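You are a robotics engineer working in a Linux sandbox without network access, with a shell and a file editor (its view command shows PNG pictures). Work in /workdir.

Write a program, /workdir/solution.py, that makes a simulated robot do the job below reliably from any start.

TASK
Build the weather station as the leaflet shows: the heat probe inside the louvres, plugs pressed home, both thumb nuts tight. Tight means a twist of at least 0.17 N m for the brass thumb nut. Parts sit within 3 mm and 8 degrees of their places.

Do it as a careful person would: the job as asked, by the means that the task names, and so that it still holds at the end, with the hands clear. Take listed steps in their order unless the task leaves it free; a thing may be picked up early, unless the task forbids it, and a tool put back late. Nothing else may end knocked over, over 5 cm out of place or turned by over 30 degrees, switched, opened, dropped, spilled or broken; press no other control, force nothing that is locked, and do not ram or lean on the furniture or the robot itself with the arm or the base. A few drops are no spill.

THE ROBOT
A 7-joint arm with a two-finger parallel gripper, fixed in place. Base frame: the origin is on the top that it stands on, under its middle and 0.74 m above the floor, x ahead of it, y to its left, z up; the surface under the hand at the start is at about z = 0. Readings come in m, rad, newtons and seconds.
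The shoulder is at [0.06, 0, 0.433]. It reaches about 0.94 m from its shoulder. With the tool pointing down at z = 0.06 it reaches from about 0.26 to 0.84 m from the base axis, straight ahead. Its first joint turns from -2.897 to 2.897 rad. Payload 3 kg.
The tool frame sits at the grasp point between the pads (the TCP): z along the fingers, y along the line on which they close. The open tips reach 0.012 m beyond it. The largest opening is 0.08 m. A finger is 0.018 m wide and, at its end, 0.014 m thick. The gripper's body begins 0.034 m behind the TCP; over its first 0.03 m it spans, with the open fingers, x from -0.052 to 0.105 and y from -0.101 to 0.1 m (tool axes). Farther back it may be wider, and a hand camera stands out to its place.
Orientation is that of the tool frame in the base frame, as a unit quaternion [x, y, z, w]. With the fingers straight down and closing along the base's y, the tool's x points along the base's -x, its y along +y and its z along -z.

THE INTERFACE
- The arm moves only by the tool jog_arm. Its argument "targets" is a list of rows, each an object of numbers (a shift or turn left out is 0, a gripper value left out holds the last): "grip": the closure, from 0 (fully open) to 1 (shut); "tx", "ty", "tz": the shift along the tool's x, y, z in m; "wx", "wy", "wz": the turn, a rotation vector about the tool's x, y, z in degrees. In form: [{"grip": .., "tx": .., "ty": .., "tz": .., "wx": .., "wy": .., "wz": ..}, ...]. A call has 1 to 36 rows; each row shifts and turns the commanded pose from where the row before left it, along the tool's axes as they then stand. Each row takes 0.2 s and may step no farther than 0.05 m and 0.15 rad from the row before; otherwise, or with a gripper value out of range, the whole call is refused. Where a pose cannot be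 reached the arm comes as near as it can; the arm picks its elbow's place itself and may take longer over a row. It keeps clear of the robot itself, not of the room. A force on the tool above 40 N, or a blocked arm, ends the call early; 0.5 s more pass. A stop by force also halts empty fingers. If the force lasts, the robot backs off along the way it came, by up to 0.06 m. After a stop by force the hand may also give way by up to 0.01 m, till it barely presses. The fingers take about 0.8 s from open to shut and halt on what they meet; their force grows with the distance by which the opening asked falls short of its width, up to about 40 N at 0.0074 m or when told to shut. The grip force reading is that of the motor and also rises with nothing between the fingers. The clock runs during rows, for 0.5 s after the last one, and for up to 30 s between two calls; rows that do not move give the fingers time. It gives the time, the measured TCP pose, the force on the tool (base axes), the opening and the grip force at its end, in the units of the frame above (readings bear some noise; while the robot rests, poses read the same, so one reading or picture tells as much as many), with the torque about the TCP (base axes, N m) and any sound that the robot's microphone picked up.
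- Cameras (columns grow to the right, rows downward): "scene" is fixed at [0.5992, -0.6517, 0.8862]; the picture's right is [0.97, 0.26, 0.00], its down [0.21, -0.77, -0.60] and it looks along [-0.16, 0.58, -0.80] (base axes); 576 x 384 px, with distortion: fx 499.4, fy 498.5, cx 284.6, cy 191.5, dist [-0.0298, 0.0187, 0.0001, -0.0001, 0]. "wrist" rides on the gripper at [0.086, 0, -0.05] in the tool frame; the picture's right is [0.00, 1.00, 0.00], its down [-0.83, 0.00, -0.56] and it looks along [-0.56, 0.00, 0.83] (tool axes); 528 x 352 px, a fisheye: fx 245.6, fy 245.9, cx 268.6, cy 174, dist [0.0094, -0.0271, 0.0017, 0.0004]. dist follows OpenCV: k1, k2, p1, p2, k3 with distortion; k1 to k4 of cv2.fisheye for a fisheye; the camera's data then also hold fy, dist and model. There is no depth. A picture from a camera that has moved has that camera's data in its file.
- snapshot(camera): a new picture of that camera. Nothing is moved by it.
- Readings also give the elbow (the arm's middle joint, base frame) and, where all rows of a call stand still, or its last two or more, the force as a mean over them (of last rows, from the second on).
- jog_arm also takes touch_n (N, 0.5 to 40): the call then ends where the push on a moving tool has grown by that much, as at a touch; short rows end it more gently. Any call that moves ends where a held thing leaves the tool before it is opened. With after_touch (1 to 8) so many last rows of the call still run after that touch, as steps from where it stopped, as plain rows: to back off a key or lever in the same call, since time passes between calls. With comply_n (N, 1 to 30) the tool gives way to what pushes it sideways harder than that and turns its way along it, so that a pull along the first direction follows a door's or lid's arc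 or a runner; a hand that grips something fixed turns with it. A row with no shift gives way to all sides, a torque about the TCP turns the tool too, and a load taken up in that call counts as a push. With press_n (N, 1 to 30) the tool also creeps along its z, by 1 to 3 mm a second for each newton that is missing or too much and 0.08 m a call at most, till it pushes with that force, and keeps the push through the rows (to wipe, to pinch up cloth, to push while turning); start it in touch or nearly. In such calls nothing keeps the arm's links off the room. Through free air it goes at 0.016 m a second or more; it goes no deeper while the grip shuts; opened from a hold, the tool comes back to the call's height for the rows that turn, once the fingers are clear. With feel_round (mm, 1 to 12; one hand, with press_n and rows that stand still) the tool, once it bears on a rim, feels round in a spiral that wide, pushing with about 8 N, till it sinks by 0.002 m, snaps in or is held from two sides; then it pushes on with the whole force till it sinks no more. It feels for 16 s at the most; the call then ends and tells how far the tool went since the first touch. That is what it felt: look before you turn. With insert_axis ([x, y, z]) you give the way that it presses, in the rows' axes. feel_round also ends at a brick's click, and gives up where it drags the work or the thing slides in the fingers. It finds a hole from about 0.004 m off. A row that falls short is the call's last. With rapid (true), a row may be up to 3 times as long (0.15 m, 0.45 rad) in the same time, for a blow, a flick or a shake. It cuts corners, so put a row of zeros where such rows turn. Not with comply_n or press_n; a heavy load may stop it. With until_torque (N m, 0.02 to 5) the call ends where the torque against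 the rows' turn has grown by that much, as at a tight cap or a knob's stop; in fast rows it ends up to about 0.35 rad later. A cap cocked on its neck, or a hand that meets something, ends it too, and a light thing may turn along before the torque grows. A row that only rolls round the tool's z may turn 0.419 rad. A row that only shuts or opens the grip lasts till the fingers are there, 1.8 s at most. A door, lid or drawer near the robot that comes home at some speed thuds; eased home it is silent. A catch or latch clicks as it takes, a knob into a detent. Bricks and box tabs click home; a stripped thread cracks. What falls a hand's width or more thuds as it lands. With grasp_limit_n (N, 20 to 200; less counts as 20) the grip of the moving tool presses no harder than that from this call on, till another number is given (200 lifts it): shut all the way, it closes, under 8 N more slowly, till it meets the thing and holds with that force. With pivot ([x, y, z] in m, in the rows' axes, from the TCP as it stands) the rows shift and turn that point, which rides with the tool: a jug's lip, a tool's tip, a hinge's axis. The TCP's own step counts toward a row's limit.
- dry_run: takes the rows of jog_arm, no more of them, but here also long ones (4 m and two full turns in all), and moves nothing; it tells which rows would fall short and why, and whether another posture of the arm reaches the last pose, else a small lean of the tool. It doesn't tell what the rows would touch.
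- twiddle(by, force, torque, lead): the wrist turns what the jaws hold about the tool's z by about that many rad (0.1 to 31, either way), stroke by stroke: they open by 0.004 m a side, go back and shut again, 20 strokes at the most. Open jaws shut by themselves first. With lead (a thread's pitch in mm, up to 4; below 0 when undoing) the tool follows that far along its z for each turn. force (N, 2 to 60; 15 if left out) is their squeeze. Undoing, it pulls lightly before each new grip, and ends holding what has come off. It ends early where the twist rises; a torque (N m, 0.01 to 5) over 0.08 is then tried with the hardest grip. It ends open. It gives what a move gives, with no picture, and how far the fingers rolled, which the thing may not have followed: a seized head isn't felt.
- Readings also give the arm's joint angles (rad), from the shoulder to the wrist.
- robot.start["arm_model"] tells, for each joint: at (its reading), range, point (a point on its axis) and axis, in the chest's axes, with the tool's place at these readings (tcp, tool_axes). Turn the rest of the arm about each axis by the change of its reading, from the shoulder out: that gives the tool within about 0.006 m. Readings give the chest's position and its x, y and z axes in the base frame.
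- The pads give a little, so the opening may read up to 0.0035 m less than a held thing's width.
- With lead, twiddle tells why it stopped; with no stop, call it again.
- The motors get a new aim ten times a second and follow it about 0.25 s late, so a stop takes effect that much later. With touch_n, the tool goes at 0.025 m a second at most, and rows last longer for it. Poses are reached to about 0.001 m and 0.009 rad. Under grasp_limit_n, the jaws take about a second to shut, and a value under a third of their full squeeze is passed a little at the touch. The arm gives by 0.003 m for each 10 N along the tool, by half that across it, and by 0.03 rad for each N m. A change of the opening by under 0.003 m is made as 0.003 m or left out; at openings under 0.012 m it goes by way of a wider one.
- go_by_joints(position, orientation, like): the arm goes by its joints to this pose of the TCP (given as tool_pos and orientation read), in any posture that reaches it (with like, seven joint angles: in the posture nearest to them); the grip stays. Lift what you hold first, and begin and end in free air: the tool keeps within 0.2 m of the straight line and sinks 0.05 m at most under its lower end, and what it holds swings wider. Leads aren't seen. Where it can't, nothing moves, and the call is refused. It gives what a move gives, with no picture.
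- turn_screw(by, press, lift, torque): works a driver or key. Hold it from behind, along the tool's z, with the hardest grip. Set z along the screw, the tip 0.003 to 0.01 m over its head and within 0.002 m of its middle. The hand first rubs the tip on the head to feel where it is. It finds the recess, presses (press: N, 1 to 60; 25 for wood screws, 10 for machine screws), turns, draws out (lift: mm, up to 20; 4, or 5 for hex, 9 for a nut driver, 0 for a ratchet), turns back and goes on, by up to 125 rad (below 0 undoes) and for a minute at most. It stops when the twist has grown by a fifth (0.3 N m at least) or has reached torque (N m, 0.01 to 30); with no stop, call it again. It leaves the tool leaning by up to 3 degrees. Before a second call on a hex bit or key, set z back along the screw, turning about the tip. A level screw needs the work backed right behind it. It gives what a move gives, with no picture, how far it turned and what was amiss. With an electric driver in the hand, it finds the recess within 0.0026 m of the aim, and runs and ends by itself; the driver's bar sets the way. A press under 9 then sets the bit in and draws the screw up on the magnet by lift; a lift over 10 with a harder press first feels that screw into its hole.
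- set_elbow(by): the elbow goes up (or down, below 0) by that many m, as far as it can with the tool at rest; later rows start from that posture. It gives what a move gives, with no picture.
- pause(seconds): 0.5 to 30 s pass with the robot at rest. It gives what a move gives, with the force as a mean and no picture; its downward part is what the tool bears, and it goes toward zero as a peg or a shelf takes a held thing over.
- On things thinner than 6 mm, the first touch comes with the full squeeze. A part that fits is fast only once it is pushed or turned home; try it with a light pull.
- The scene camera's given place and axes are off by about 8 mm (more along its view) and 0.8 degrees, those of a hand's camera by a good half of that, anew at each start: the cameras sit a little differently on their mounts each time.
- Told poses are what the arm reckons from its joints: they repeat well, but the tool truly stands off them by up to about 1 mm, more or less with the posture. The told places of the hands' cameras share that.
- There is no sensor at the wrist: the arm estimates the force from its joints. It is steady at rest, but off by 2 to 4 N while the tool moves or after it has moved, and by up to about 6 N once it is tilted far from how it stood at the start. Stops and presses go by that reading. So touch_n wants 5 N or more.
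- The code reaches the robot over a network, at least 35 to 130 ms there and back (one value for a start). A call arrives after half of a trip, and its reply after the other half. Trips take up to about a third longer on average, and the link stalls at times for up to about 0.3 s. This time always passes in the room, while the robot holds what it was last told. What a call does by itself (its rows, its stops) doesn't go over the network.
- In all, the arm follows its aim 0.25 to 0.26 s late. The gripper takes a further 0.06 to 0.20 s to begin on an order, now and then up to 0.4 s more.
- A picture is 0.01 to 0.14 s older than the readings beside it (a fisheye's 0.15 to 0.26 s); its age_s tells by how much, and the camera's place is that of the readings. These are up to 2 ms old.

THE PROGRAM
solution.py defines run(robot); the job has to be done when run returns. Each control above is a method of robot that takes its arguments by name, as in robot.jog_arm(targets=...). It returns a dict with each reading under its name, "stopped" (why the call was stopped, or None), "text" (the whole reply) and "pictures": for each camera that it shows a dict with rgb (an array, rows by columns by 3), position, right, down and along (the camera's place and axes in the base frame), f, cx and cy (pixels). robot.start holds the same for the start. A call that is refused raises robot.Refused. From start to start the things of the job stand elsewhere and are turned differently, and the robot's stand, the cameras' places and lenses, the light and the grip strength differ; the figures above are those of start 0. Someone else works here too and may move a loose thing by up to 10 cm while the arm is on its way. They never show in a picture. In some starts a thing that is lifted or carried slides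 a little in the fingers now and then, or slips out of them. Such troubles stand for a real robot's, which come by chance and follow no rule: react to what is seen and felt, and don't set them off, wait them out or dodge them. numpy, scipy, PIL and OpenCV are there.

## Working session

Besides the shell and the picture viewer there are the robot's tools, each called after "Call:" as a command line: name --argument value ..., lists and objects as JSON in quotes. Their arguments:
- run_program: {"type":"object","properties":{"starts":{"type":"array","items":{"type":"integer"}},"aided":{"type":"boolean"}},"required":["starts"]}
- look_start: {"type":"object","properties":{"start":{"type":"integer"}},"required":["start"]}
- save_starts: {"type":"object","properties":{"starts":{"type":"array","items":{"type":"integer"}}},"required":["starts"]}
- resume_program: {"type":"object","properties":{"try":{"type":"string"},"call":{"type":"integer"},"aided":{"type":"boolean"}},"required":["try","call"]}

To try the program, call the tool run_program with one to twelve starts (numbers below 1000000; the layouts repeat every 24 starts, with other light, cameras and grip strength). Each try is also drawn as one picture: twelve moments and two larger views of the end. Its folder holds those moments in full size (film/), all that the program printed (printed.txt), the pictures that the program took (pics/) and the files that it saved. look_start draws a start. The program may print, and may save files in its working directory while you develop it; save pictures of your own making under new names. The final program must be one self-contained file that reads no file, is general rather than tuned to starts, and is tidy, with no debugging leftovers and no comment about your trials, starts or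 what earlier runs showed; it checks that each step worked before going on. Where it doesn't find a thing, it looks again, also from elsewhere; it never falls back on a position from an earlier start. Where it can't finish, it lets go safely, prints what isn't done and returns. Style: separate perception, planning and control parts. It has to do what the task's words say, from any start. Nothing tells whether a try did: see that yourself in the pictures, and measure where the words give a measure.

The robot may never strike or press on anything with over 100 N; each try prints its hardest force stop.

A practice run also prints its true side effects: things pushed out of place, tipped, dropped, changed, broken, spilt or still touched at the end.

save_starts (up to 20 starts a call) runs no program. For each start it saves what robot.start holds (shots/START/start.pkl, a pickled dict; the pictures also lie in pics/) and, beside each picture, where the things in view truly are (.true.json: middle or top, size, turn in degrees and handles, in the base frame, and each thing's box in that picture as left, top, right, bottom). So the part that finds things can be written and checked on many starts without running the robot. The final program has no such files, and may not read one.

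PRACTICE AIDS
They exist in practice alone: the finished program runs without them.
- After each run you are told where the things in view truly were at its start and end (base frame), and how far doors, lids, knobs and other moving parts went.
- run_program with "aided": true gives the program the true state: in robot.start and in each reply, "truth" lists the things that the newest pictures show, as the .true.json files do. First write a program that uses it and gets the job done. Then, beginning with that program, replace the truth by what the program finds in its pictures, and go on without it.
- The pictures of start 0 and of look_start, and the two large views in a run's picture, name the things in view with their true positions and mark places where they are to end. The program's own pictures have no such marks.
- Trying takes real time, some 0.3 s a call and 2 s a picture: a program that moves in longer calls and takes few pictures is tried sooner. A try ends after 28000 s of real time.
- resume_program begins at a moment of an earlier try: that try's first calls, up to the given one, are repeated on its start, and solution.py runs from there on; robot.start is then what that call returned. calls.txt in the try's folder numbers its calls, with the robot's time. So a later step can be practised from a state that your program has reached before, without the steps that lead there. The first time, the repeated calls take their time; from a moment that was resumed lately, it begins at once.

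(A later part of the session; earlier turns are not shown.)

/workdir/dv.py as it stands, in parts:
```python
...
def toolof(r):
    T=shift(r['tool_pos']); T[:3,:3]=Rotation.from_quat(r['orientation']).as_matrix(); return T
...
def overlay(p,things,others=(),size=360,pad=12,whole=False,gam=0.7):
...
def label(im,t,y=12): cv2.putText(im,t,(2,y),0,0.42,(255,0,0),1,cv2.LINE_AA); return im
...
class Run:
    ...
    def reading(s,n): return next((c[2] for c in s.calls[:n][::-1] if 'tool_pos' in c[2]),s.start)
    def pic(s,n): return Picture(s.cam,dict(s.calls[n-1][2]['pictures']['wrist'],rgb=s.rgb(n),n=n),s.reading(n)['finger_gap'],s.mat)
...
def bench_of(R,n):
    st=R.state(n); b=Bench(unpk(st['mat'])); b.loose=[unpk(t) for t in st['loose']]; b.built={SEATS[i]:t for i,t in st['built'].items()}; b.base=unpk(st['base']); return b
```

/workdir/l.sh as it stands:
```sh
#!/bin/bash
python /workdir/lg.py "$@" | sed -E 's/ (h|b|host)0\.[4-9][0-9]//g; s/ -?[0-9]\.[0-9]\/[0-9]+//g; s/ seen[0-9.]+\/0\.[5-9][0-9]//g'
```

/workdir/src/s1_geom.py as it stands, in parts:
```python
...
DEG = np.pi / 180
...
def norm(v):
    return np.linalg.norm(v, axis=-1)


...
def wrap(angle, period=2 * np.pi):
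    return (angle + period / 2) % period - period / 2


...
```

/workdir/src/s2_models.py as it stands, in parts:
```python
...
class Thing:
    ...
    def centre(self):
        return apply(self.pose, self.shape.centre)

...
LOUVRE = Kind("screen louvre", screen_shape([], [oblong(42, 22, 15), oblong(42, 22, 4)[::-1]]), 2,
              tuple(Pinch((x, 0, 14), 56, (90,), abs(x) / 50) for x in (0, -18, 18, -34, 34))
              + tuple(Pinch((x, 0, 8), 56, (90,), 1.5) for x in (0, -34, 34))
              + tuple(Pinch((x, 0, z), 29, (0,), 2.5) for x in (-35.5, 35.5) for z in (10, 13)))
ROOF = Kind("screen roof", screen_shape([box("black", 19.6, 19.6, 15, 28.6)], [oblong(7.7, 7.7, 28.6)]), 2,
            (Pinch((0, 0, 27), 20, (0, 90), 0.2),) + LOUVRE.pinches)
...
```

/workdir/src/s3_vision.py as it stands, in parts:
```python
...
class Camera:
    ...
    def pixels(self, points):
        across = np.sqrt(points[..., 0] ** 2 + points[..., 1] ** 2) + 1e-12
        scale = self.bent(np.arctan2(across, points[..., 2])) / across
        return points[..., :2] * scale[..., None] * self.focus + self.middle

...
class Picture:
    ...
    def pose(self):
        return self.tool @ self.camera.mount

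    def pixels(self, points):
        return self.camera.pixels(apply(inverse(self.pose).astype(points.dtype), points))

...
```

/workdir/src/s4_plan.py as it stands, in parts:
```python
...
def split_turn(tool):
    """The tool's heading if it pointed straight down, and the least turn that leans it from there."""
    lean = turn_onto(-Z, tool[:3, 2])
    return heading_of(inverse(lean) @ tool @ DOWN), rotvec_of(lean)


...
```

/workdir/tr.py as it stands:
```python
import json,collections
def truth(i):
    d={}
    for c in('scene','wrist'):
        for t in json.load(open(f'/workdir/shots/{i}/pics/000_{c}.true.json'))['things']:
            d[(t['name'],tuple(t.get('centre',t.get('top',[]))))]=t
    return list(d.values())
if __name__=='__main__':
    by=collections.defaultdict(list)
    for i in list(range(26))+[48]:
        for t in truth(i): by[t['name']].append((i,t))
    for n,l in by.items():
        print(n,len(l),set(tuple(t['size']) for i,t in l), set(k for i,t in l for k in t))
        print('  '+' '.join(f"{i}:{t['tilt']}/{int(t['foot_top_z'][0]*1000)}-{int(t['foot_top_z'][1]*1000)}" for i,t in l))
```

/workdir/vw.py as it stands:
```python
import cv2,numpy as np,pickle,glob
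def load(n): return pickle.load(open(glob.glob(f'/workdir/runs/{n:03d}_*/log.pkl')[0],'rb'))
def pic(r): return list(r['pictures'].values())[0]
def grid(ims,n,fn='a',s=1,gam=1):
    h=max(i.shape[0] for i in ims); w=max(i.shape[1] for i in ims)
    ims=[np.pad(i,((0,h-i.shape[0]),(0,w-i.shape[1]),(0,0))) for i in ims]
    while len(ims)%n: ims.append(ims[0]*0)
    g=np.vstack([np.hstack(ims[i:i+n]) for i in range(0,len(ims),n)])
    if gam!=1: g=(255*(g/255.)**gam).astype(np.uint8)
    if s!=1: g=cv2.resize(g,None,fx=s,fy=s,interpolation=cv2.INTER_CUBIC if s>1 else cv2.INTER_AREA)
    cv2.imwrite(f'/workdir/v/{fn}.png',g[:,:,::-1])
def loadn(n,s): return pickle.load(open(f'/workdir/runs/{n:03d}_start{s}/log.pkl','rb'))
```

```bash
cd /workdir && grep -n -A26 "def stroke" bak/src_018/s5_control.py; for s in 2 19 23; do ./l.sh 18 $s 11 12 1500 | sed -E 's/@-?[0-9]+ / /g'; done
```

```text
155:    def stroke(self, angle, rows, gap):
156-        """Grips a nut, turns it clockwise while bearing down on it, and opens to the gap.  Gives the twist that it took."""
157-        self.set_gap(0)
158-        if self.gap < gap / 2:
159-            raise Setback("the fingers missed the nut")
160-        steps = [self.aim @ turn(Z * angle * (row + 1) / rows) for row in range(rows)]
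161-        ran = self.jog(steps, until_torque=TWIST_LIMIT, press_n=NUT_PUSH)
162-        limited, loaded = not ran and "torque" in self.reading["stopped"], self.reading["moment"][2]
163-        self.let_go(gap)
164-        log("  st", f"{loaded:.2f}-{self.reading['moment'][2]:.2f}" + "!" * limited)  #DEV
165-        return TWIST_LIMIT if limited else loaded - self.reading["moment"][2]
#484 942s == 11 thumb nut real 1795 cpu 211: plan 858; take(c0.8 w25 l10 p10) P(-0.1,0.1,8.0)(-0.3,-0.3,6.3) nut 0.67 [0. -0.1 6.1] T d=[0.4 0. -1.3] yaw -1.9 tilt 0/0; 0.07-0.04 0.11-0.12 0.07-0.06 0.06-0.10 0.06-0.08 0.08-0.07 0.09-0.09 nut 0.64 [-0.3 0.2 4.8] T d=[1. -0.8 0.1] yaw 2.3 tilt 0/0; 0.10-0.13 0.15-0.12 0.05-0.03 0.08-0.08 0.14-0.16 0.05-0.10 0.20-0.19 nut 0.70 [-0.1 0.3 2.5] T d=[1.2 -1.2 0.3] yaw 2.5 tilt 0/0; 0.09-0.12 0.03-0.06 0.21-0.19 0.14-0.15 0.19-0.18 0.29-0.33 0.14-0.16 nut 0.59 [-0.8 -1.1 1.7] T d=[0.6 0.1 1.1] yaw -3.1 tilt 0/0; 0.16-0.16 0.19-0.19 0.09-0.06 0.12-0.04 0.38-0.12 0.13-0.14! -0.06-0.13! nut 0.63 [-0.3 0.2 -0.1] T d=[-0.4 0.1 -0.1] yaw 6.2 tilt 0/0;
#734 1361s == 12 thumb nut real 2931 cpu 243: plan 144; take(c1.0 w25 l0 p0) P(-0.3,0.2,7.5)(-0.1,-0.2,6.3) nut 0.65 [0.2 -0.1 4.9] T d=[1. 0.7 -0.7] yaw 2.1 tilt 0/0; 0.18-0.21 0.07-0.05 0.27-0.25 0.10-0.07 0.10-0.09 0.17-0.18 0.11-0.13 nut 0.41 [-0.8 -0.3 3.8] T d=[0.6 0.6 1.] yaw 6.8 tilt 1/0; 0.15-0.16 0.16-0.11 -0.01-0.07 0.12-0.12 0.11-0.10 0.09-0.10 0.13-0.12 nut 0.65 [-0.4 -0.1 2.4] T d=[0.2 -0.8 0.4] yaw -3.5 tilt 1/0; 0.02-0.04 0.18-0.23 0.19-0.18 0.20-0.18 0.08-0.08 0.07-0.09 0.19-0.22 nut 0.46 [-0.8 -0.4 1.] T d=[-0.4 1.2 1.2] yaw 3.2 tilt 1/0; 0.21-0.09 0.08-0.01 0.20-0.11 0.13-0.10 0.16-0.08 -0.09--0.04! 0.21-0.24! nut 0.69 [-0.4 0.2 -0.2] T d=[-0.9 0.6 -0.4] yaw 1.7 tilt 1/0; 0.08-0.16! nut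 0.69 [-0.5 0.1 -0.1] T d=[-1.2 0.4 -0.1] yaw 2.7 tilt 1/0;
#421 838s == 11 thumb nut real 1621 cpu 198: plan 1058; take(c0.7 w25 l10 p10) P(0.2,-1.2,7.2) nut 0.63 [0.1 -0.2 7.1] T d=[0.1 -0.2 -0.3] yaw 7.2 tilt 0/0; 0.14-0.12 0.01--0.01 -0.12--0.10 -0.22--0.22 0.00--0.03 0.03-0.01 -0.08--0.05 nut 0.67 [-0.2 0.2 5.4] T d=[-1.6 -0.2 0.3] yaw -3.8 tilt 0/0; -0.02--0.06 -0.27--0.25 -0.12--0.08 -0.07--0.05 -0.14--0.15 -0.12--0.11 -0.07--0.08 nut 0.63 [-0.3 0.4 3.4] T d=[-1.9 -0.4 1.] yaw 0.4 tilt 0/0; -0.18--0.16 -0.12--0.16 -0.06--0.04 -0.29--0.27 -0.18--0.16 0.03-0.04 -0.06--0.04 nut 0.68 [-0.4 0.1 1.8] T d=[-2. -0.4 0.4] yaw 4.3 tilt 0/0; 0.03-0.07 -0.13--0.16 -0.16--0.13 -0.18--0.20 0.11--0.06 -0.21--0.17! -0.15--0.01! nut 0.60 [-0.2 0.8 0.5] T d=[-0.5 -0.5 0.7] yaw -4.5 tilt 0/0;
#674 1261s == 12 thumb nut real 2756 cpu 229: plan 690; take(c0.8 w25 l0 p0) P(0.2,-0.4,7.9)(0.1,-0.9,6.0) nut 0.62 [0.1 -0.6 6.1] T d=[-1.2 -0.4 0.6] yaw -0.7 tilt 0/0; 0.16-0.15 0.00--0.01 -0.01--0.01 -0.13--0.10 -0.12--0.10 0.01-0.01 -0.03--0.04 nut 0.61 [-0.4 -0.1 4.9] T d=[-1.7 0. 0.6] yaw 1.1 tilt 0/0; -0.05--0.01 -0.13--0.13 -0.04--0.03 -0.07--0.04 -0.09--0.09 -0.14--0.12 -0.07--0.09 nut 0.65 [-0.4 -0.2 3.1] T d=[-1.8 0.1 0.8] yaw 5.1 tilt 0/0; 0.02-0.05 -0.01-0.01 -0.01-0.01 -0.08--0.09 0.01-0.01 0.05-0.05 -0.05--0.01 nut 0.63 [-0.5 -0. 1.7] T d=[-2. 0.3 0.6] yaw -5.8 tilt 0/0; -0.12--0.12 -0.12--0.10 -0.18--0.14 -0.09--0.05 0.11--0.02 0.00-0.07! -0.26--0.07! nut 0.64 [-0.2 0.6 -0.6] T d=[-0.8 0.1 0.3] yaw 3.3 tilt 0/0;
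#507 1003s == 11 thumb nut real 2082 cpu 221: plan 194; take(c0.8 w25 l-0 p0) h0.31 P(0.7,-0.1,7.8)(0.9,0.2,6.6) nut 0.68 [0.2 -0.3 6.3] T d=[0.9 0.4 -0.5] yaw 1.8 tilt 0/0; 0.06-0.11 0.17-0.21 0.08-0.07 0.22-0.20 0.05-0.07 0.03-0.05 0.09-0.07 nut 0.67 [-0.2 0. 4.9] T d=[0.9 -1.3 0.4] yaw 2.8 tilt 0/0; 0.02-0.02 0.20-0.20 0.15-0.17 0.05-0.07 0.10-0.07 -0.01--0.03 0.08-0.08 nut 0.71 [-0.3 0.5 2.7] T d=[0.2 -0.8 0.3] yaw -3.1 tilt 1/0; 0.12-0.10 0.12-0.11 0.07-0.07 0.17-0.19 0.08-0.10 0.11-0.08 0.13-0.09 nut 0.40 [-0.5 -0.7 2.] T d=[0.6 0.5 0.7] yaw 5.0 tilt 0/0; 0.09-0.08 0.02-0.03 0.13-0.13 0.09-0.06 0.20-0.10 -0.03-0.09! -0.03-0.15! nut 0.68 [-0.5 0.3 0.2] T d=[0. 0.6 -0.3] yaw -5.7 tilt 0/0;
#754 1423s == 12 thumb nut real 3333 cpu 256: plan 76; take(c1.0 w25 l29 p0) P(-0.2,-0.1,7.1)(0.0,-0.3,6.4) nut 0.66 [-0.3 0.3 5.6] T d=[0.4 -0.3 -0.6] yaw 6.3 tilt 0/0; 0.21-0.19 0.10-0.09 -0.03--0.03 -0.01-0.02 0.05-0.04 0.19-0.19 0.08-0.06 nut 0.30 [-0.6 -0.3 3.7] T d=[0.2 1.1 0.8] yaw -5.8 tilt 1/0; 0.14-0.13 0.21-0.17 0.08-0.12 0.07-0.08 0.18-0.21 -0.04--0.04 -0.02--0.02 nut 0.65 [-0.3 0.2 2.9] T d=[1. -1.1 0.1] yaw -2.6 tilt 1/0; 0.09-0.07 0.06-0.07 0.13-0.11 0.08-0.08 0.04-0.07 0.08-0.08 0.06-0.05 nut 0.63 [-0.3 0.2 1.3] T d=[1.3 -1.8 -0.5] yaw -1.2 tilt 0/0; 0.01--0.02 0.07-0.06 0.03-0.02 -0.02--0.02 0.20-0.05 -0.07-0.07! 0.02-0.04! nut 0.62 [-0.5 0.1 0.2] T d=[0.1 0.1 -0.4] yaw 5.7 tilt 0/0;
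```

```bash
cd /workdir && cat > t52.py <<'E'
from dv import *
# last strokes of each nut: heading at end, dz, Mz before/after/released
for n,s in [(19,100),(19,104),(19,105),(19,115),(19,120),(18,2),(18,19),(18,23)]:
    R=Run(n,s); out=[]; last=0
    for i,(nm,k,r) in enumerate(c[:3] for c in R.calls):
        if nm=='jog_arm' and 'until_torque' in k:
            if i-last>25: out.append([])
            last=i
            p=R.reading(i); q=R.calls[i+1][2]
            da=wrap(split_turn(toolof(p))[0]-split_turn(toolof(r))[0])/DEG
            out[-1].append(f"{da:.0f}{'!' if r['stopped'] else ''}[{k['until_torque']}] z{(r['tool_pos'][2]-p['tool_pos'][2])*1000:.1f} m{r['moment'][2]-p['moment'][2]:.2f}/{r['moment'][2]-q['moment'][2]:.2f}")
    print(n,s,'grip',round(max(c[2].get('gripper_force',0) for c in R.calls)))
    for o in out: print('   ',' | '.join(o[-6:]))
E
python t52.py
```

```text
19 100 grip 37
    84[0.3] z-0.5 m0.20/0.05 | 84[0.3] z-0.2 m0.04/0.03 | 84[0.3] z-0.1 m0.15/0.07 | 27![0.3] z-0.4 m-0.12/-0.11 | 18![0.42] z-0.9 m0.05/-0.15 | 19![0.42] z-1.3 m-0.16/-0.14
    84[0.3] z-0.3 m-0.02/-0.02 | 84[0.3] z0.1 m-0.22/0.00 | 84[0.3] z-0.2 m0.17/0.06 | 15![0.3] z-0.2 m0.02/-0.04 | 31![0.42] z-1.2 m-0.09/-0.17 | 13![0.42] z-0.8 m-0.09/-0.08
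19 104 grip 42
    84[0.3] z-0.3 m-0.01/-0.01 | 84[0.3] z-0.4 m0.02/-0.01 | 84[0.3] z-0.3 m0.03/0.13 | 16![0.3] z-0.1 m-0.29/-0.19 | 43![0.42] z-2.0 m0.14/-0.07 | 7![0.42] z-0.5 m-0.06/-0.07
    84[0.3] z-0.3 m0.06/-0.03 | 84[0.3] z-0.6 m0.05/0.02 | 84[0.3] z-0.4 m-0.04/-0.02 | 56![0.3] z-0.4 m0.15/0.06 | 60![0.42] z-1.0 m-0.09/-0.15 | 15![0.42] z-0.5 m-0.15/-0.20
19 105 grip 34
    3![0.3] z-0.2 m-0.02/0.04 | 84[0.42] z-2.5 m0.23/0.18 | 49![0.3] z-2.2 m-0.20/-0.12 | 84[0.42] z-3.0 m0.17/0.15 | 3![0.3] z-0.6 m0.09/-0.01
    23![0.3] z-1.7 m0.25/0.00 | 84[0.42] z-3.4 m0.23/0.14 | 7![0.3] z-0.2 m0.08/0.05 | 74![0.42] z-3.2 m-0.07/-0.13 | 84[0.42] z-2.7 m0.08/0.16
19 115 grip 37
    84[0.3] z-0.4 m0.14/-0.02 | 84[0.3] z-0.4 m0.02/-0.02 | 83[0.3] z-0.4 m0.04/0.06 | 47![0.3] z-1.2 m-0.09/-0.06 | 84[0.42] z-4.1 m0.12/0.07 | 32![0.3] z-2.1 m-0.18/-0.09
    52![0.3] z-2.4 m-0.15/0.04 | 84[0.42] z-2.8 m0.23/0.20 | 52![0.42] z-2.6 m0.06/-0.04
19 120 grip 40
    84[0.3] z-0.5 m0.00/0.00 | 84[0.3] z-0.3 m0.14/0.02 | 84[0.3] z-0.2 m0.15/0.11 | 28![0.3] z-0.9 m-0.05/-0.07 | 83[0.42] z-3.1 m0.19/0.13 | 4![0.3] z-0.5 m0.16/0.00
    84[0.3] z-0.4 m0.05/-0.03 | 84[0.3] z-0.4 m-0.17/0.00 | 84[0.3] z-0.7 m0.09/0.03 | 20![0.3] z-0.3 m-0.08/-0.17 | 46![0.42] z-2.4 m0.11/-0.03 | 46![0.42] z-2.6 m0.11/0.01
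18 2 grip 33
    84[0.3] z-0.2 m0.07/0.00 | 84[0.3] z-0.4 m0.01/0.03 | 84[0.3] z-0.6 m0.00/0.08 | 84[0.3] z-1.1 m0.12/0.26 | 9![0.3] z-0.7 m0.14/-0.01 | 7![0.3] z-0.5 m-0.17/-0.19
    84[0.3] z-0.1 m0.16/0.09 | 84[0.3] z-0.5 m0.03/0.03 | 84[0.3] z-0.7 m-0.01/0.08 | 23![0.3] z-0.4 m-0.27/-0.05 | 19![0.3] z-1.2 m0.11/-0.03 | 4![0.3] z-0.2 m-0.06/-0.08
18 19 grip 31
    84[0.3] z-0.6 m0.00/0.03 | 84[0.3] z-0.2 m-0.07/-0.03 | 84[0.3] z0.0 m-0.04/0.02 | 84[0.3] z-0.4 m0.12/0.17 | 2![0.3] z-0.1 m0.17/-0.04 | 12![0.3] z-0.5 m0.00/-0.14
    84[0.3] z-0.2 m-0.12/-0.02 | 84[0.3] z-0.3 m-0.12/-0.04 | 84[0.3] z-0.3 m0.07/-0.04 | 83[0.3] z0.0 m-0.02/0.13 | 16![0.3] z-0.6 m0.10/-0.07 | 13![0.3] z-0.6 m-0.09/-0.19
18 23 grip 37
    84[0.3] z-0.2 m0.01/-0.01 | 84[0.3] z0.0 m0.05/0.00 | 84[0.3] z-0.5 m-0.05/0.03 | 84[0.3] z-0.5 m0.07/0.10 | 20![0.3] z-1.0 m-0.07/-0.12 | 20![0.3] z-1.0 m0.00/-0.18
    84[0.3] z-0.3 m0.00/0.01 | 84[0.3] z-0.3 m0.05/0.01 | 84[0.3] z-0.3 m-0.04/0.00 | 84[0.3] z-0.7 m0.12/0.15 | 29![0.3] z-1.7 m-0.15/-0.14 | 35![0.3] z-2.5 m-0.01/-0.02
```

```bash
cd /workdir && cat > t53.py <<'E'
from dv import *
R=Run(int(sys.argv[1]),int(sys.argv[2])); a,b=int(sys.argv[3]),int(sys.argv[4])
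for i in range(a-1,b):
    n,k,r=R.calls[i][:3]
    if 'tool_pos' in r:
        T=toolof(r); print(i+1,n[:3],len(k.get('targets',[])),{x[:5]:v for x,v in k.items() if x not in('targets','insert_axis')},'t',round(r['time_s'],1),(T[:3,3]*1000).round(1),round(split_turn(T)[0]/DEG),'F',np.round(r['ft_force'],0),'gap',round(r['finger_gap']*1000,1),(r['stopped'] or '')[10:60], np.round(r['joint angles'],2) if len(sys.argv)>5 else '')
E
python t53.py 19 105 594 602 j; python t53.py 19 105 703 707 j;  python t53.py 19 100 398 404; python - <<'E'
import sys; sys.path.insert(0,'/workdir')
from dv import *
R=Run(19,105); print(R.calls[599][1]); print(R.calls[599][2]['text'][:900])
E
grep -n -A8 "^ROOF\|^LOUVRE" src/s2_models.py
```

```text
594 jog 13 {'until': 0.3, 'press': 8.0} t 1441.9 [395.5 286.4 133.9] 38 F [-2. -1.  2.] gap 24.1  row 3: the torque grew by the amount asked; the c [ 0.68  0.37  0.02  2.56 -0.06  0.21  0.09]
595 jog 1 {} t 1443.3 [395.5 286.4 133.8] 38 F [-2.  0.  2.] gap 33.0  [ 0.68  0.37  0.02  2.56 -0.06  0.21  0.09]
596 jog 4 {} t 1444.7 [394.8 286.3 134.8] 40 F [-2.  0.  1.] gap 33.0  [ 0.67  0.36  0.03  2.56 -0.07  0.22  0.06]
597 jog 1 {} t 1445.8 [395.  286.1 134.8] 40 F [-1. -1.  1.] gap 23.9  [ 0.67  0.36  0.03  2.56 -0.07  0.22  0.06]
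598 jog 13 {'until': 0.42, 'press': 8.0} t 1451.0 [395.8 286.3 132.3] -43 F [-2. -2.  7.] gap 23.8  [ 0.99  0.39 -0.21  2.54  0.36  0.23  1.2 ]
599 jog 1 {} t 1452.9 [395.8 286.3 132.3] -43 F [-1.  0.  1.] gap 32.8  [ 0.99  0.39 -0.21  2.54  0.36  0.23  1.2 ]
600 jog 14 {} t 1453.9 [395.5 286.6 130.5] -38 F [-1.  1.  2.] gap 32.8  row 3: the force on the tool passed its limit at  [ 0.96  0.39 -0.19  2.55  0.33  0.22  1.12]
601 jog 7 {} t 1456.0 [395.5 286.5 165.2] -38 F [-1.  0.  0.] gap 32.8  [ 1.02  0.28 -0.27  2.57  0.25  0.3   1.19]
602 jog 7 {} t 1458.1 [396.1 287.2 159. ] -44 F [-1. -1.  2.] gap 32.8  [ 1.03  0.3  -0.27  2.57  0.28  0.3   1.26]
703 jog 6 {} t 1769.5 [467.  284.9 135.1] 40 F [-1. -0.  1.] gap 32.8  [ 0.48  0.45  0.11  2.37 -0.13  0.32  0.  ]
704 jog 1 {} t 1770.5 [467.  284.9 135.1] 40 F [-1. -0.  1.] gap 23.9  [ 0.48  0.45  0.11  2.37 -0.13  0.32  0.  ]
705 jog 13 {'until': 0.42, 'press': 8.0} t 1775.8 [467.9 285.1 131.7] -44 F [-2. -4. 10.] gap 24.1  [ 0.81  0.47 -0.16  2.37  0.25  0.32  1.19]
706 jog 1 {} t 1778.1 [467.8 285.1 132. ] -44 F [ 0. -0.  1.] gap 33.1  [ 0.81  0.47 -0.16  2.37  0.25  0.32  1.2 ]
707 jog 14 {} t 1779.3 [466.6 285.1 130.5] -30 F [-2. -0.  1.] gap 33.1  row 4: the force on the tool passed its limit at  [ 0.76  0.47 -0.12  2.37  0.19  0.32  1.  ]
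398 jog 16 {} t 821.6 [413.9  -8.2 160.4] -87 F [ 0. -2.  0.] gap 33.8  
400 jog 18 {} t 826.0 [413.7  -8.2 160.2] -3 F [-0. -2.  0.] gap 33.8  
402 jog 6 {} t 829.3 [413.5  -8.3 155.6] -3 F [-0. -1.  1.] gap 33.8  
403 jog 7 {} t 831.3 [413.9  -8.8 135.8] -3 F [-0. -2. -0.] gap 33.8  
404 jog 36 {'press': 8.0} t 843.4 [414.1  -8.  133.3] -3 F [ 0. -1.  0.] gap 32.9  
{'targets': [{'tx': 6.4e-05, 'ty': -3.2e-05, 'tz': -0.000192, 'wx': 0.030502, 'wy': 0.013265, 'wz': -7.635881}, {'tx': 6.8e-05, 'ty': -2.4e-05, 'tz': -0.000192, 'wx': 0.030502, 'wy': 0.013265, 'wz': -7.635881}, {'tx': 7.1e-05, 'ty': -1.5e-05, 'tz': -0.000192, 'wx': 0.030502, 'wy': 0.013265, 'wz': -7.635881}, {'tx': 7.2e-05, 'ty': -5e-06, 'tz': -0.000192, 'wx': 0.030502, 'wy': 0.013265, 'wz': -7.635881}, {'tx': 7.2e-05, 'ty': 4e-06, 'tz': -0.000192, 'wx': 0.030502, 'wy': 0.013265, 'wz': -7.635881}, {'tx': 7.1e-05, 'ty': 1.4e-05, 'tz': -0.000192, 'wx': 0.030502, 'wy': 0.013265, 'wz': -7.635881}, {'tx': 6.8e-05, 'ty': 2.3e-05, 'tz': -0.000192, 'wx': 0.030502, 'wy': 0.013265, 'wz': -7.635881}, {'tx': 6.5e-05, 'ty': 3.2e-05, 'tz': -0.000192, 'wx': 0.030502, 'wy': 0.013265, 'wz': -7.635881}, {'tx': 6e-05, 'ty': 4e-05, 'tz': -0.000192, 'wx': 0.030502, 'wy': 0.013265, 'wz': -7.635881}, {'tx': 5.4e-05, 'ty': 4.8e-05, 'tz': -0.000192, 'wx': 0.030502, 'wy': 0.013265, 'wz': -7.635881}, {'tx': 4.8e-05, 'ty': 5.4e-05, 'tz': -0.000192, 'wx': 0.030502, 'wy': 0.013265, 'wz': -7.635881}, {}, {}, {}]}
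time_s: 1453.9
tool_pos: [0.3955, 0.2866, 0.1305]
orientation: [0.325, 0.946, 0.0, 0.0]
ft_force: [-0.7, 0.6, 1.9]
moment: [-0.11, 0.07, 0.03]
finger_gap: 0.0328
gripper_force: 0.0
joint angles: [0.962, 0.391, -0.19, 2.546, 0.333, 0.223, 1.122]
elbow: [0.1839, 0.151, 0.6942]
joints allow a turn about the tool's z of: [1.571, -5.76]
chest position: [-0.0001, 0.0, 0.4331]
chest axes: [[1.0, 0.0, 0.0], [0.0, 1.0, 0.0], [0.0, 0.0, 1.0]]
stops so far: 5, the hardest at 40 N
stopped in row 3: the force on the tool passed its limit at 40 N (the readings are from after the stop); the commanded pose is now the measured one
234:LOUVRE = Kind("screen louvre", screen_shape([], [oblong(42, 22, 15), oblong(42, 22, 4)[::-1]]), 2,
235-              tuple(Pinch((x, 0, 14), 56, (90,), abs(x) / 50) for x in (0, -18, 18, -34, 34))
236-              + tuple(Pinch((x, 0, 8), 56, (90,), 1.5) for x in (0, -34, 34))
237-              + tuple(Pinch((x, 0, z), 29, (0,), 2.5) for x in (-35.5, 35.5) for z in (10, 13)))
238:ROOF = Kind("screen roof", screen_shape([box("black", 19.6, 19.6, 15, 28.6)], [oblong(7.7, 7.7, 28.6)]), 2,
239-            (Pinch((0, 0, 27), 20, (0, 90), 0.2),) + LOUVRE.pinches)
240-NUT = Kind("thumb nut", Shape([turned("brass", (0, 14), (4, 14)), turned("brass", (4, 24.7), (13.6, 24.7))],
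241-                              [circle(5.4, 13.6, corners=12), circle(5.4, 0, corners=12)[::-1]]),
242-           24, (Pinch((0, 0, 13), 25), Pinch((0, 0, 16), 25, cost=0.3), Pinch((0, 0, 9), 25, cost=0.6)))
243-SOLAR = Kind("solar panel", Shape([square_peg(), box("black", 14, 14, 13, 39.9),
244-                                   box("navy", 52, 40, -4, 4, pose=shift(0, -1.7, 39.9) @ turn(X * 25.2 * DEG))]),
245-             1, (Pinch((0, 0, 41), 52, (0,)), Pinch((0, 0, 17), 14, (0, 90), 1))
246-             + tuple(Pinch((x, -1.7, 39.9), 40, (90,), 1, 25.2) for x in (-16, 0, 16)))
```

```bash
cd /workdir && cat > t54.py <<'E'
from dv import *
ims=[]
for s in (101,121,115,105):
    R=Run(19,s); b=bench_of(R,30)
    print(s,[(t.kind.name[7:9],(t.centre*1000).round().astype(int).tolist()) for t in b.loose if t.kind in (ROOF,LOUVRE)], R.cam.gains)
    if s in (101,121):
        P=[R.pic(n) for n in R.shots if n<=25]
        for t in [t for t in b.loose if t.kind is ROOF or norm(t.centre[:2]-[.42,.41])<.02]:
            p=min(P,key=lambda p:norm(p.pixels(t.centre[None])[0]-[264,130])+600*norm(p.pose[:3,3]-t.centre)); ims.append(label(overlay(p,[t],size=330,pad=25),f'{s} {t.kind.name}'))
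grid(ims,4)
E
python t54.py; grep -n "^def \|^class \|^[A-Z_, ]* = " src/s3_vision.py
```

```text
101 [('ro', [309, 231, 22]), ('lo', [197, 302, 14]), ('lo', [197, 397, 14]), ('lo', [309, 370, 14]), ('lo', [197, 206, 14]), ('lo', [419, 411, 15])] [0.99 1.02 1.03]
121 [('ro', [197, 205, 21]), ('lo', [310, 137, 12]), ('lo', [419, 410, 15]), ('lo', [309, 369, 15]), ('lo', [197, 301, 14]), ('lo', [151, 478, 8])] [0.85 0.86 0.88]
115 [('ro', [197, 205, 22]), ('lo', [309, 229, 15]), ('lo', [308, 368, 14]), ('lo', [196, 395, 14]), ('lo', [419, 409, 15]), ('lo', [196, 300, 15])] [0.9  0.92 0.93]
105 [('ro', [420, 409, 22]), ('lo', [308, 368, 14]), ('lo', [221, 400, 14]), ('lo', [196, 300, 14]), ('lo', [196, 205, 14]), ('lo', [355, 99, 10])] [1.25 1.17 1.08]
8:PAINTS = {
15:DARK_LEVEL = 12.0
16:EDGE_BIAS = 0.25
17:SURE, BELIEVABLE = 0.66, 0.5
20:def tones_of(rgb):
26:TABLE_HUE = tones_of(PAINTS["table"][:3]) * np.float32([0, 0.85, 0.85])
29:def paint_match(tones, paint):
40:def blurred(image, sigma):
44:def sample(image, pixels, method=cv2.INTER_LINEAR):
53:def doubled(directions):
59:class Camera:
99:class Picture:
200:def balance_colours(picture):
213:def find_mat(pictures):
235:class Sight:
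324:def sights_of(thing, pictures, others=()):
329:def likeness(thing, pictures, others=()):
337:def doubt(shifts, turns):
342:def climb(thing, pictures, spread, others=(), rounds=4, tries=200):
359:def fit(thing, pictures, spread, others=(), reaches=(5, 4, 3, 2, 2), expected=None):
372:def find_base(mat, pictures):
381:def calibrate(camera, base, pictures):
415:def in_view(thing, picture):
420:class Ballot:
426:    CELL = np.array([3, 3, 7]) * MM
427:    CHANNELS = [paint for paint in PAINTS if paint not in ("mat", "table")] + ["edge along", "edge aslant"]
532:def heights_over_ground(points, overhang):
538:def height_over_ground(thing, mat):
542:def overlap(thing, others):
549:def nearest_pictures(thing, pictures, count=4):
554:def merit(thing, pictures, others):
562:def slack(thing, settled=False):
569:def sharpen(thing, pictures, others, settled=False):
575:def refine(thing, pictures, others):
587:def read_print(cell, pictures):
603:def measure_held(held, pictures, gap):
618:def measure_nut(seated, pictures, others):
627:def follow_station(station, pictures, others, roam):
640:def find(kind, ballot, others, groups=("upright", "stable", "leaning")):
```

View /workdir/v/a.png

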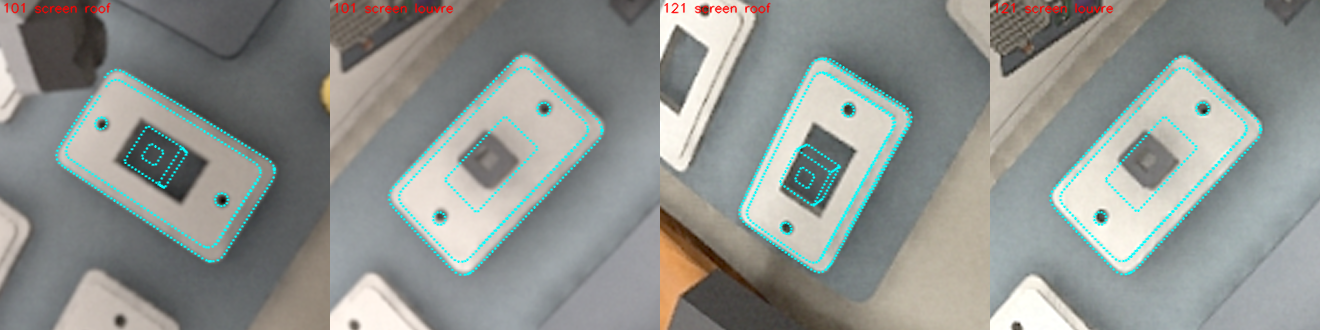

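```bash
cd /workdir; sed -n '8,38p;235,371p;540,667p' src/s3_vision.py
```

```text
PAINTS = {
    "mat": (110, 120, 124, 0.13), "table": (183, 172, 153, 0.13), "slate": (95, 98, 104, 0.2),
    "white": (222, 214, 203, 0.2), "grey": (68, 68, 70, 0.35), "black": (52, 53, 54, 0.4), "steel": (125, 121, 116, 0.55),
    "brass": (135, 107, 48, 0.45), "yellow": (158, 125, 45, 0.3), "orange": (122, 78, 50, 0.3),
    "red": (95, 35, 33, 0.3), "beige": (125, 105, 68, 0.3), "green": (50, 112, 70, 0.3),
    "blue": (52, 74, 115, 0.3), "navy": (58, 65, 98, 0.4), "purple": (97, 64, 126, 0.35),
}
DARK_LEVEL = 12.0
EDGE_BIAS = 0.25
SURE, BELIEVABLE = 0.66, 0.5


def tones_of(rgb):
    """Colours as the logarithms of their brightness and of two ratios between the channels."""
    logs = np.log(np.asarray(rgb, np.float32) + DARK_LEVEL)
    return logs @ np.float32([[1 / 3, 0.707, 0.408], [1 / 3, -0.707, 0.408], [1 / 3, 0, -0.816]])


TABLE_HUE = tones_of(PAINTS["table"][:3]) * np.float32([0, 0.85, 0.85])


def paint_match(tones, paint):
    """From 0 to 1, how well these tones suit the paint.  Glints and blur wash strong colours out."""
    *rgb, spread = PAINTS[paint]
    tone = tones_of(rgb)
    strength, (a, b) = norm(tone[1:]), unit(tone[1:])
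    grain = 0.04 * spread + 1 / np.exp(tone[0])
    sigmas = np.array([spread, np.hypot(grain, min(spread, 0.3) * strength), np.hypot(grain, 0.07 * strength)])
    scaled = (tones - tone) @ np.float32(np.array([[1, 0, 0], [0, a, -b], [0, b, a]]) / sigmas)
    return np.exp(-scaled[..., 0] ** 2 / 2) / (1 + (scaled[..., 1] ** 2 + scaled[..., 2] ** 2) / 7) ** 3

class Sight:
    """The edges and the skin of a thing that one picture should show, with other things in the way."""

    def __init__(self, thing, picture, others=()):
        self.thing, self.picture = thing, picture
        others = list(others) + picture.load
        eye, centre = picture.pose[:3, 3], thing.centre
        self.eye = apply(inverse(thing.pose), eye)
        offsets = np.reshape([other.centre - eye for other in others], (-1, 3))
        aside = norm(np.cross(offsets, unit(centre - eye)))
        self.others = [other for other, gap in zip(others, aside) if gap < other.shape.radius + thing.shape.radius]

    def unhidden(self, columns):
        room = apply(self.thing.pose, columns[0])
        shown = np.flatnonzero(sample(self.picture.usable, self.picture.pixels(room)) > 0.9)
        for other in self.others:
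            back = inverse(other.pose)
            shown = shown[~other.shape.hides(apply(back, self.picture.pose[:3, 3]), apply(back, room[shown]))]
        return [column[shown] for column in columns]

    @cached_property
    def marks(self):
        return self.unhidden(self.thing.shape.marks_seen(self.eye))

    @cached_property
    def patches(self):
        return self.unhidden(self.thing.shape.patches_seen(self.eye, 150))

    def pixels(self, poses, points):
        seen = np.float32(inverse(self.picture.pose) @ poses)
        return self.picture.camera.pixels(np.float32(points) @ seen[:, :3, :3].transpose(0, 2, 1) + seen[:, None, :3, 3])

    @cached_property
    def length(self):
        """The length of the edges in view, in pixels."""
        points, spans, _ = self.marks
        poses = self.thing.pose[None]
        return float(norm(self.pixels(poses, points + spans) - self.pixels(poses, points)).sum())

    def edge_likeness(self, poses, soft=False):
        points, spans, outward = (column[::len(column) // 200 + 1] for column in self.marks)
        pixels = self.pixels(poses, points)
        stretches = self.pixels(poses, points + spans) - pixels
        found = sample(self.picture.soft_edge_map if soft else self.picture.edge_map, pixels)
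        lengths = norm(stretches) * np.maximum(norm(outward), 0.4)
        return np.einsum("nmi,nmi,nm->n", found, doubled(stretches), lengths) / (lengths.sum(1) + 1)

    def paint_likeness(self, poses):
        points, paints, weights = self.patches
        pixels = self.pixels(poses, points)
        return sum((sample(self.picture.paint_map(paint), pixels[:, paints == paint]) @ weights[paints == paint]
                    for paint in np.unique(paints)), np.zeros(len(poses))) / (weights.sum() + 0.5)

    def edge_misses(self, reach):
        """For each mark: how far off the nearest edge is (px), a weight, and how the mark moves across itself.

        It moves with the six ways to nudge the pose, with a swelling outline and with bright areas that spread.
        """
        picture, pose = self.picture, self.thing.pose
        points, spans, outward = self.marks
        pixels, ahead, *probes = picture.pixels(apply(pose, [points, points + spans] + [
            points + 1e-5 * axis for axis in (X, Y, Z)]))
        along = unit(ahead - pixels)
        across = along[:, ::-1] * [-1, 1]
        offsets = np.arange(-reach - 1, reach + 1.1, 0.5)
        line = pixels[:, None] + offsets[:, None] * across[:, None]
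        profile = sum(sample(picture.sharp, line + side * along[:, None], cv2.INTER_CUBIC) for side in (-1.2, 0, 1.2))
        changes = (profile[:, 2:] - profile[:, :-2]) / 3
        steps = norm(changes)
        before, step, after = steps[:, :-2], steps[:, 1:-1], steps[:, 2:]
        appeal = ((step >= before) & (step > after) & (step > 1.5 + picture.grain)) * step / (step + 10)
        appeal = appeal * np.exp(-0.5 * (offsets[2:-2] / (0.6 * reach)) ** 2)
        best = np.arange(len(points)), appeal.argmax(1)
        before, step, after = before[best], step[best], after[best]
        misses = offsets[2:-2][best[1]] + np.clip(0.25 * (after - before) / (2 * step - before - after + 1e-6), -1, 1)
        weights = (appeal[best] > 0) * step ** 2 / (step ** 2 + 64) * np.minimum(norm(ahead - pixels) / 3, 1)
        slopes = np.stack([np.sum((probe - pixels) * across, 1) / 1e-5 for probe in probes], 1)
        return misses, weights, np.c_[slopes, np.cross(points - self.thing.shape.centre, slopes),
                                      np.sign(np.sum(slopes * outward, 1)), np.sign(changes[:, 1:-1][best].sum(1))]

    def equations(self, reach):
        """The normal equations for the nudge that lays the marks on the picture's edges."""
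        misses, weights, slopes = self.edge_misses(reach)
        weighted = slopes * (4 * weights / (1 + (misses / (0.25 * reach)) ** 2))[:, None]
        system = weighted.T @ np.c_[slopes, misses]
        system -= system[:, 6:8] @ np.linalg.solve(system[6:, 6:8] + np.eye(2) / EDGE_BIAS ** 2, system[6:])
        return system[:6, :6], system[:6, 8]


def sights_of(thing, pictures, others=()):
    sights = [Sight(thing, picture, others) for picture in pictures]
    return [sight for sight in sights if sight.length > 15]


def likeness(thing, pictures, others=()):
    """How well the pictures bear out the thing's edges and its paints: each up to 1, less if little of it shows."""
    sights, poses = sights_of(thing, pictures, others), thing.pose[None]
    total = sum((sight.length * np.r_[sight.edge_likeness(poses), sight.paint_likeness(poses)] for sight in sights),
                np.zeros(2))
    return total / np.hypot(sum(sight.length for sight in sights), 150)


def doubt(shifts, turns):
    """Standard errors of a pose, as a matrix whose columns are independent ways to be wrong."""
    return np.diag(np.r_[np.broadcast_to(shifts, 3) * MM, np.broadcast_to(turns, 3) * DEG])


def climb(thing, pictures, spread, others=(), rounds=4, tries=200):
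    """Shakes a rough pose within the spread and keeps what looks most like the pictures."""
    chance, centre = np.random.default_rng(0), thing.shape.centre
    for number in range(rounds):
        steps = chance.normal(size=(tries, spread.shape[1])) @ spread.T * 0.65 ** number
        steps[0] = 0
        poses = np.tile(np.eye(4), (tries, 1, 1))
        poses[:, :3, :3] = Rotation.from_rotvec(steps[:, 3:]).as_matrix()
        poses[:, :3, 3] = centre + steps[:, :3] - poses[:, :3, :3] @ centre
        poses = thing.pose @ poses
        scores = np.zeros(tries)
        for sight in sights_of(thing, pictures, others):
            scores += sight.length * (sight.edge_likeness(poses, soft=True) + 0.3 * sight.paint_likeness(poses))
        thing = thing.at(poses[scores.argmax()])
    return thing


def fit(thing, pictures, spread, others=(), reaches=(5, 4, 3, 2, 2), expected=None):
    """Lays the thing's edges on those in the pictures, given that it is within the spread of its expected pose."""
    expected, centre = thing.pose if expected is None else expected, thing.shape.centre
    stiffness = np.linalg.inv(spread @ spread.T)
    for reach in reaches:
        matrix, pull = stiffness.copy(), -stiffness @ step_between(expected, thing.pose, centre)
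        for sight in sights_of(thing, pictures, others):
            more_matrix, more_pull = sight.equations(reach)
            matrix, pull = matrix + more_matrix, pull + more_pull
        thing = thing.at(nudged(thing.pose, np.linalg.solve(matrix, pull), centre))
    return thing




def overlap(thing, others):
    """The share of a thing's skin that would lie in or on other things."""
    points = apply(thing.pose, thing.shape.cloud)
    return sum(np.mean(other.shape.distance(apply(inverse(other.pose), points)) < 0.5 * MM) for other in others
               if norm(other.centre - thing.centre) < other.shape.radius + thing.shape.radius)


def nearest_pictures(thing, pictures, count=4):
    showing = [picture for picture in pictures if in_view(thing, picture) > 0.6]
    return sorted(showing, key=lambda picture: norm(picture.pose[:3, 3] - thing.centre))[:count]


def merit(thing, pictures, others):
    """How believable a find is: it has to show, look right, and not sink into the ground or into other things."""
    edges, paints = likeness(thing, pictures, others)
    edges = min(edges, likeness(thing, pictures)[0] + 0.06)
    sunk = max(-height_over_ground(thing, pictures[0].mat) / MM - 3, 0)
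    return edges * (1 + 0.5 * paints) + 0.1 * paints - 2 * max(overlap(thing, others) - 0.2, 0) - 0.05 * sunk


def slack(thing, settled=False):
    """How far off a guess tends to be.  If the thing has settled on level ground, its tilt is known."""
    swing = min(5 * MM / thing.shape.radius / DEG, 12)
    spread = doubt((2, 2, 1), (0.2, 0.2, swing)) if settled else doubt(2, swing)
    return np.kron(np.eye(2), thing.pose[:3, :3].T) @ spread


def sharpen(thing, pictures, others, settled=False):
    """The pose that a rough guess comes to when it is fitted to the pictures."""
    spread = slack(thing, settled)
    return fit(climb(thing, pictures, spread, others), pictures, 2 * spread, others, (4, 3, 2, 2), thing.pose)


def refine(thing, pictures, others):
    """The merit and the exact pose of a loose part that is roughly known; standing in a holder or lying flat is likeliest."""
    for holder in HOLDERS_FOR.get(thing.kind, ()):
        if thing.off(pictures[0].mat.pose @ holder) < 5 * MM:
            finds = [(0, fit(thing, pictures, doubt((1.5, 1.5, 0.4), (0.3, 0.3, 1)), others))]
            break
    else:
        finds = [(0, sharpen(thing.at_rest(), pictures, others, settled=True))]
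    finds.append((0.07, sharpen(thing, pictures, others)))
    return max(((merit(seen, pictures, others) - oddness, seen) for oddness, seen in finds), key=lambda entry: entry[0])


def read_print(cell, pictures):
    """The cell pack turned so that its print lies where the pictures show it; its box looks the same four ways round."""
    strokes = np.vstack([np.linspace(a, b, 4) for stroke in CELL_PRINT for a, b in zip(stroke, stroke[1:])])
    ink, blank = np.c_[strokes, np.full(len(strokes), 22)] * MM, oblong(17, 36, 22, radius=2) * MM

    def contrast(pose):
        facing = [picture for picture in pictures if unit(picture.pose[:3, 3] - cell.centre) @ pose[:3, 2] > 0.35]
        return np.mean([sample(picture.tones, picture.pixels(apply(pose, ink)))[:, 0].mean()
                        - np.median(sample(picture.tones, picture.pixels(apply(pose, blank)))[:, 0])
                        for picture in facing] or [0.15])

    poses = [nudged(cell.pose, np.r_[0 * X, np.pi * axis], cell.shape.centre) for axis in (0 * X, X, Y, Z)]
    log("print", np.array([contrast(pose) for pose in poses]))  #DEV
    return cell.at(max(poses, key=contrast))


def measure_held(held, pictures, gap):
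    """How well the held part shows and where it is in the tool's frame, even if it has slid between the pads."""
    pictures, fingers = [picture.in_hand() for picture in pictures], [Thing(fingers_at(round(gap / MM + 1)), np.eye(4))]
    to_part = np.kron(np.eye(2), held.pose[:3, :3].T)
    firm = fit(held, pictures, to_part @ doubt((0.3, 0.7, 0.15), (0.5, 0.5, 1.2)), fingers, (6, 4, 3, 2, 2))
    finds = [(likeness(firm, pictures[-1:], fingers)[0], firm)]
    for scale in (0.4, 1):
        slid = climb(held, pictures[-1:], scale * to_part @ doubt((6, 0.7, 7), (1.5, 16, 1.5)), fingers, rounds=6, tries=600)
        slid = fit(slid, pictures[-1:], to_part @ doubt((2, 1, 2), (1, 4, 1.5)), fingers, (3, 2, 2))
        finds.append((likeness(slid, pictures[-1:], fingers)[0] - 0.06 - 0.2 * angle_between(slid.pose, held.pose), slid))
    score, seen = max(finds, key=lambda entry: entry[0])
    log("held", np.array([find[0] for find in finds]), mmdeg(held, seen, np.eye(4))); show("held", seen, pictures[-1:], fingers[:0])  #DEV
    return score, held.at(seen.twin_near(held.pose))


def measure_nut(seated, pictures, others):
    """The nut that belongs in this pose, where it stands on its rod, or None if it does not show there."""
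    nuts = [fit(seated.at(shift(Z * height * MM) @ seated.pose), pictures, doubt((1.2, 1.2, 2), 0.5), others, (7, 5, 3, 2))
            for height in (0, 3, 6, 9)]
    score, nut = max(((likeness(nut, pictures, others)[0], nut) for nut in nuts), key=lambda entry: entry[0])
    log("nut", score, mmdeg(seated, nut)[:3], vs_truth(nut)); show("nut", nut, pictures, others)  #DEV
    return nut if score > 0.3 else None


def follow_station(station, pictures, others, roam):
    """The station where the pictures show it, or None.  It stands level, and may have slid by about so many mm."""
    level = shift(*station.pose[:2, 3], (pictures[0].mat.pose @ BASE_ON_MAT)[2, 3]) @ turn(Z * heading_of(station.pose))
    guesses = [station.at(level)]
    if roam:
        spread = doubt((roam, roam, 0.3), (0.01, 0.01, min(roam, 12)))
        guesses.append(climb(guesses[0], pictures, spread, others, rounds=8, tries=150 * roam))
    finds = [fit(guess, pictures, doubt((3, 3, 0.8), (0.12, 0.12, 1.5)), others, (7, 5, 4, 3, 2, 2)) for guess in guesses]
    score, seen = max(((likeness(seen, pictures, others)[0], seen) for seen in finds), key=lambda entry: entry[0])
    log("base", *[roam] * (roam > 0), score, mmdeg(station, seen))  #DEV
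    return seen if score > 0.33 else None


def find(kind, ballot, others, groups=("upright", "stable", "leaning")):
    """The best match in the ballot for a part of this kind, and its merit; plainer ways to lie are preferred."""
    rough, finds, mat = [], [(0, None)], ballot.pictures[0].mat
    for holder in HOLDERS_FOR.get(kind, ()):
        guess = Thing(kind, mat.pose @ holder)
        pictures = nearest_pictures(guess, ballot.pictures)
        if pictures:
            thing = fit(guess, pictures, doubt((1, 1, 0.3), (0.1, 0.1, 1)), others, (3, 2, 2))
            if merit(thing, pictures, others) > SURE:
                return merit(thing, pictures, others), thing
    for group in groups:
        settled = group in ("upright", "stable")
        for guess in ballot.guesses(kind, group, 6):
            height = height_over_ground(guess, mat)
            guess.pose[2, 3] -= height * (height < 6 * MM)
            pictures = nearest_pictures(guess, ballot.pictures)
            if pictures and overlap(guess, others) < 0.4:
                guess = climb(guess, pictures, slack(guess, settled), others, rounds=2, tries=100)
                rough.append((merit(guess, pictures, others) + 0.1 * (not settled), guess, pictures, settled))
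    for _, thing, pictures, settled in sorted(rough, key=lambda entry: -entry[0])[:4]:
        for level in (True, False)[not settled:]:
            thing = sharpen(thing, pictures, others, level)
            oddness = 0.07 * (not level) + 0.03 * (tilt_of(thing.pose) > 45 * DEG)
            finds.append((merit(thing, pictures, others) - oddness, thing))
    score, thing = max(finds, key=lambda entry: entry[0])
    if thing and kind is CELL:
        thing = read_print(thing, nearest_pictures(thing, ballot.pictures))
    return score, thing
```

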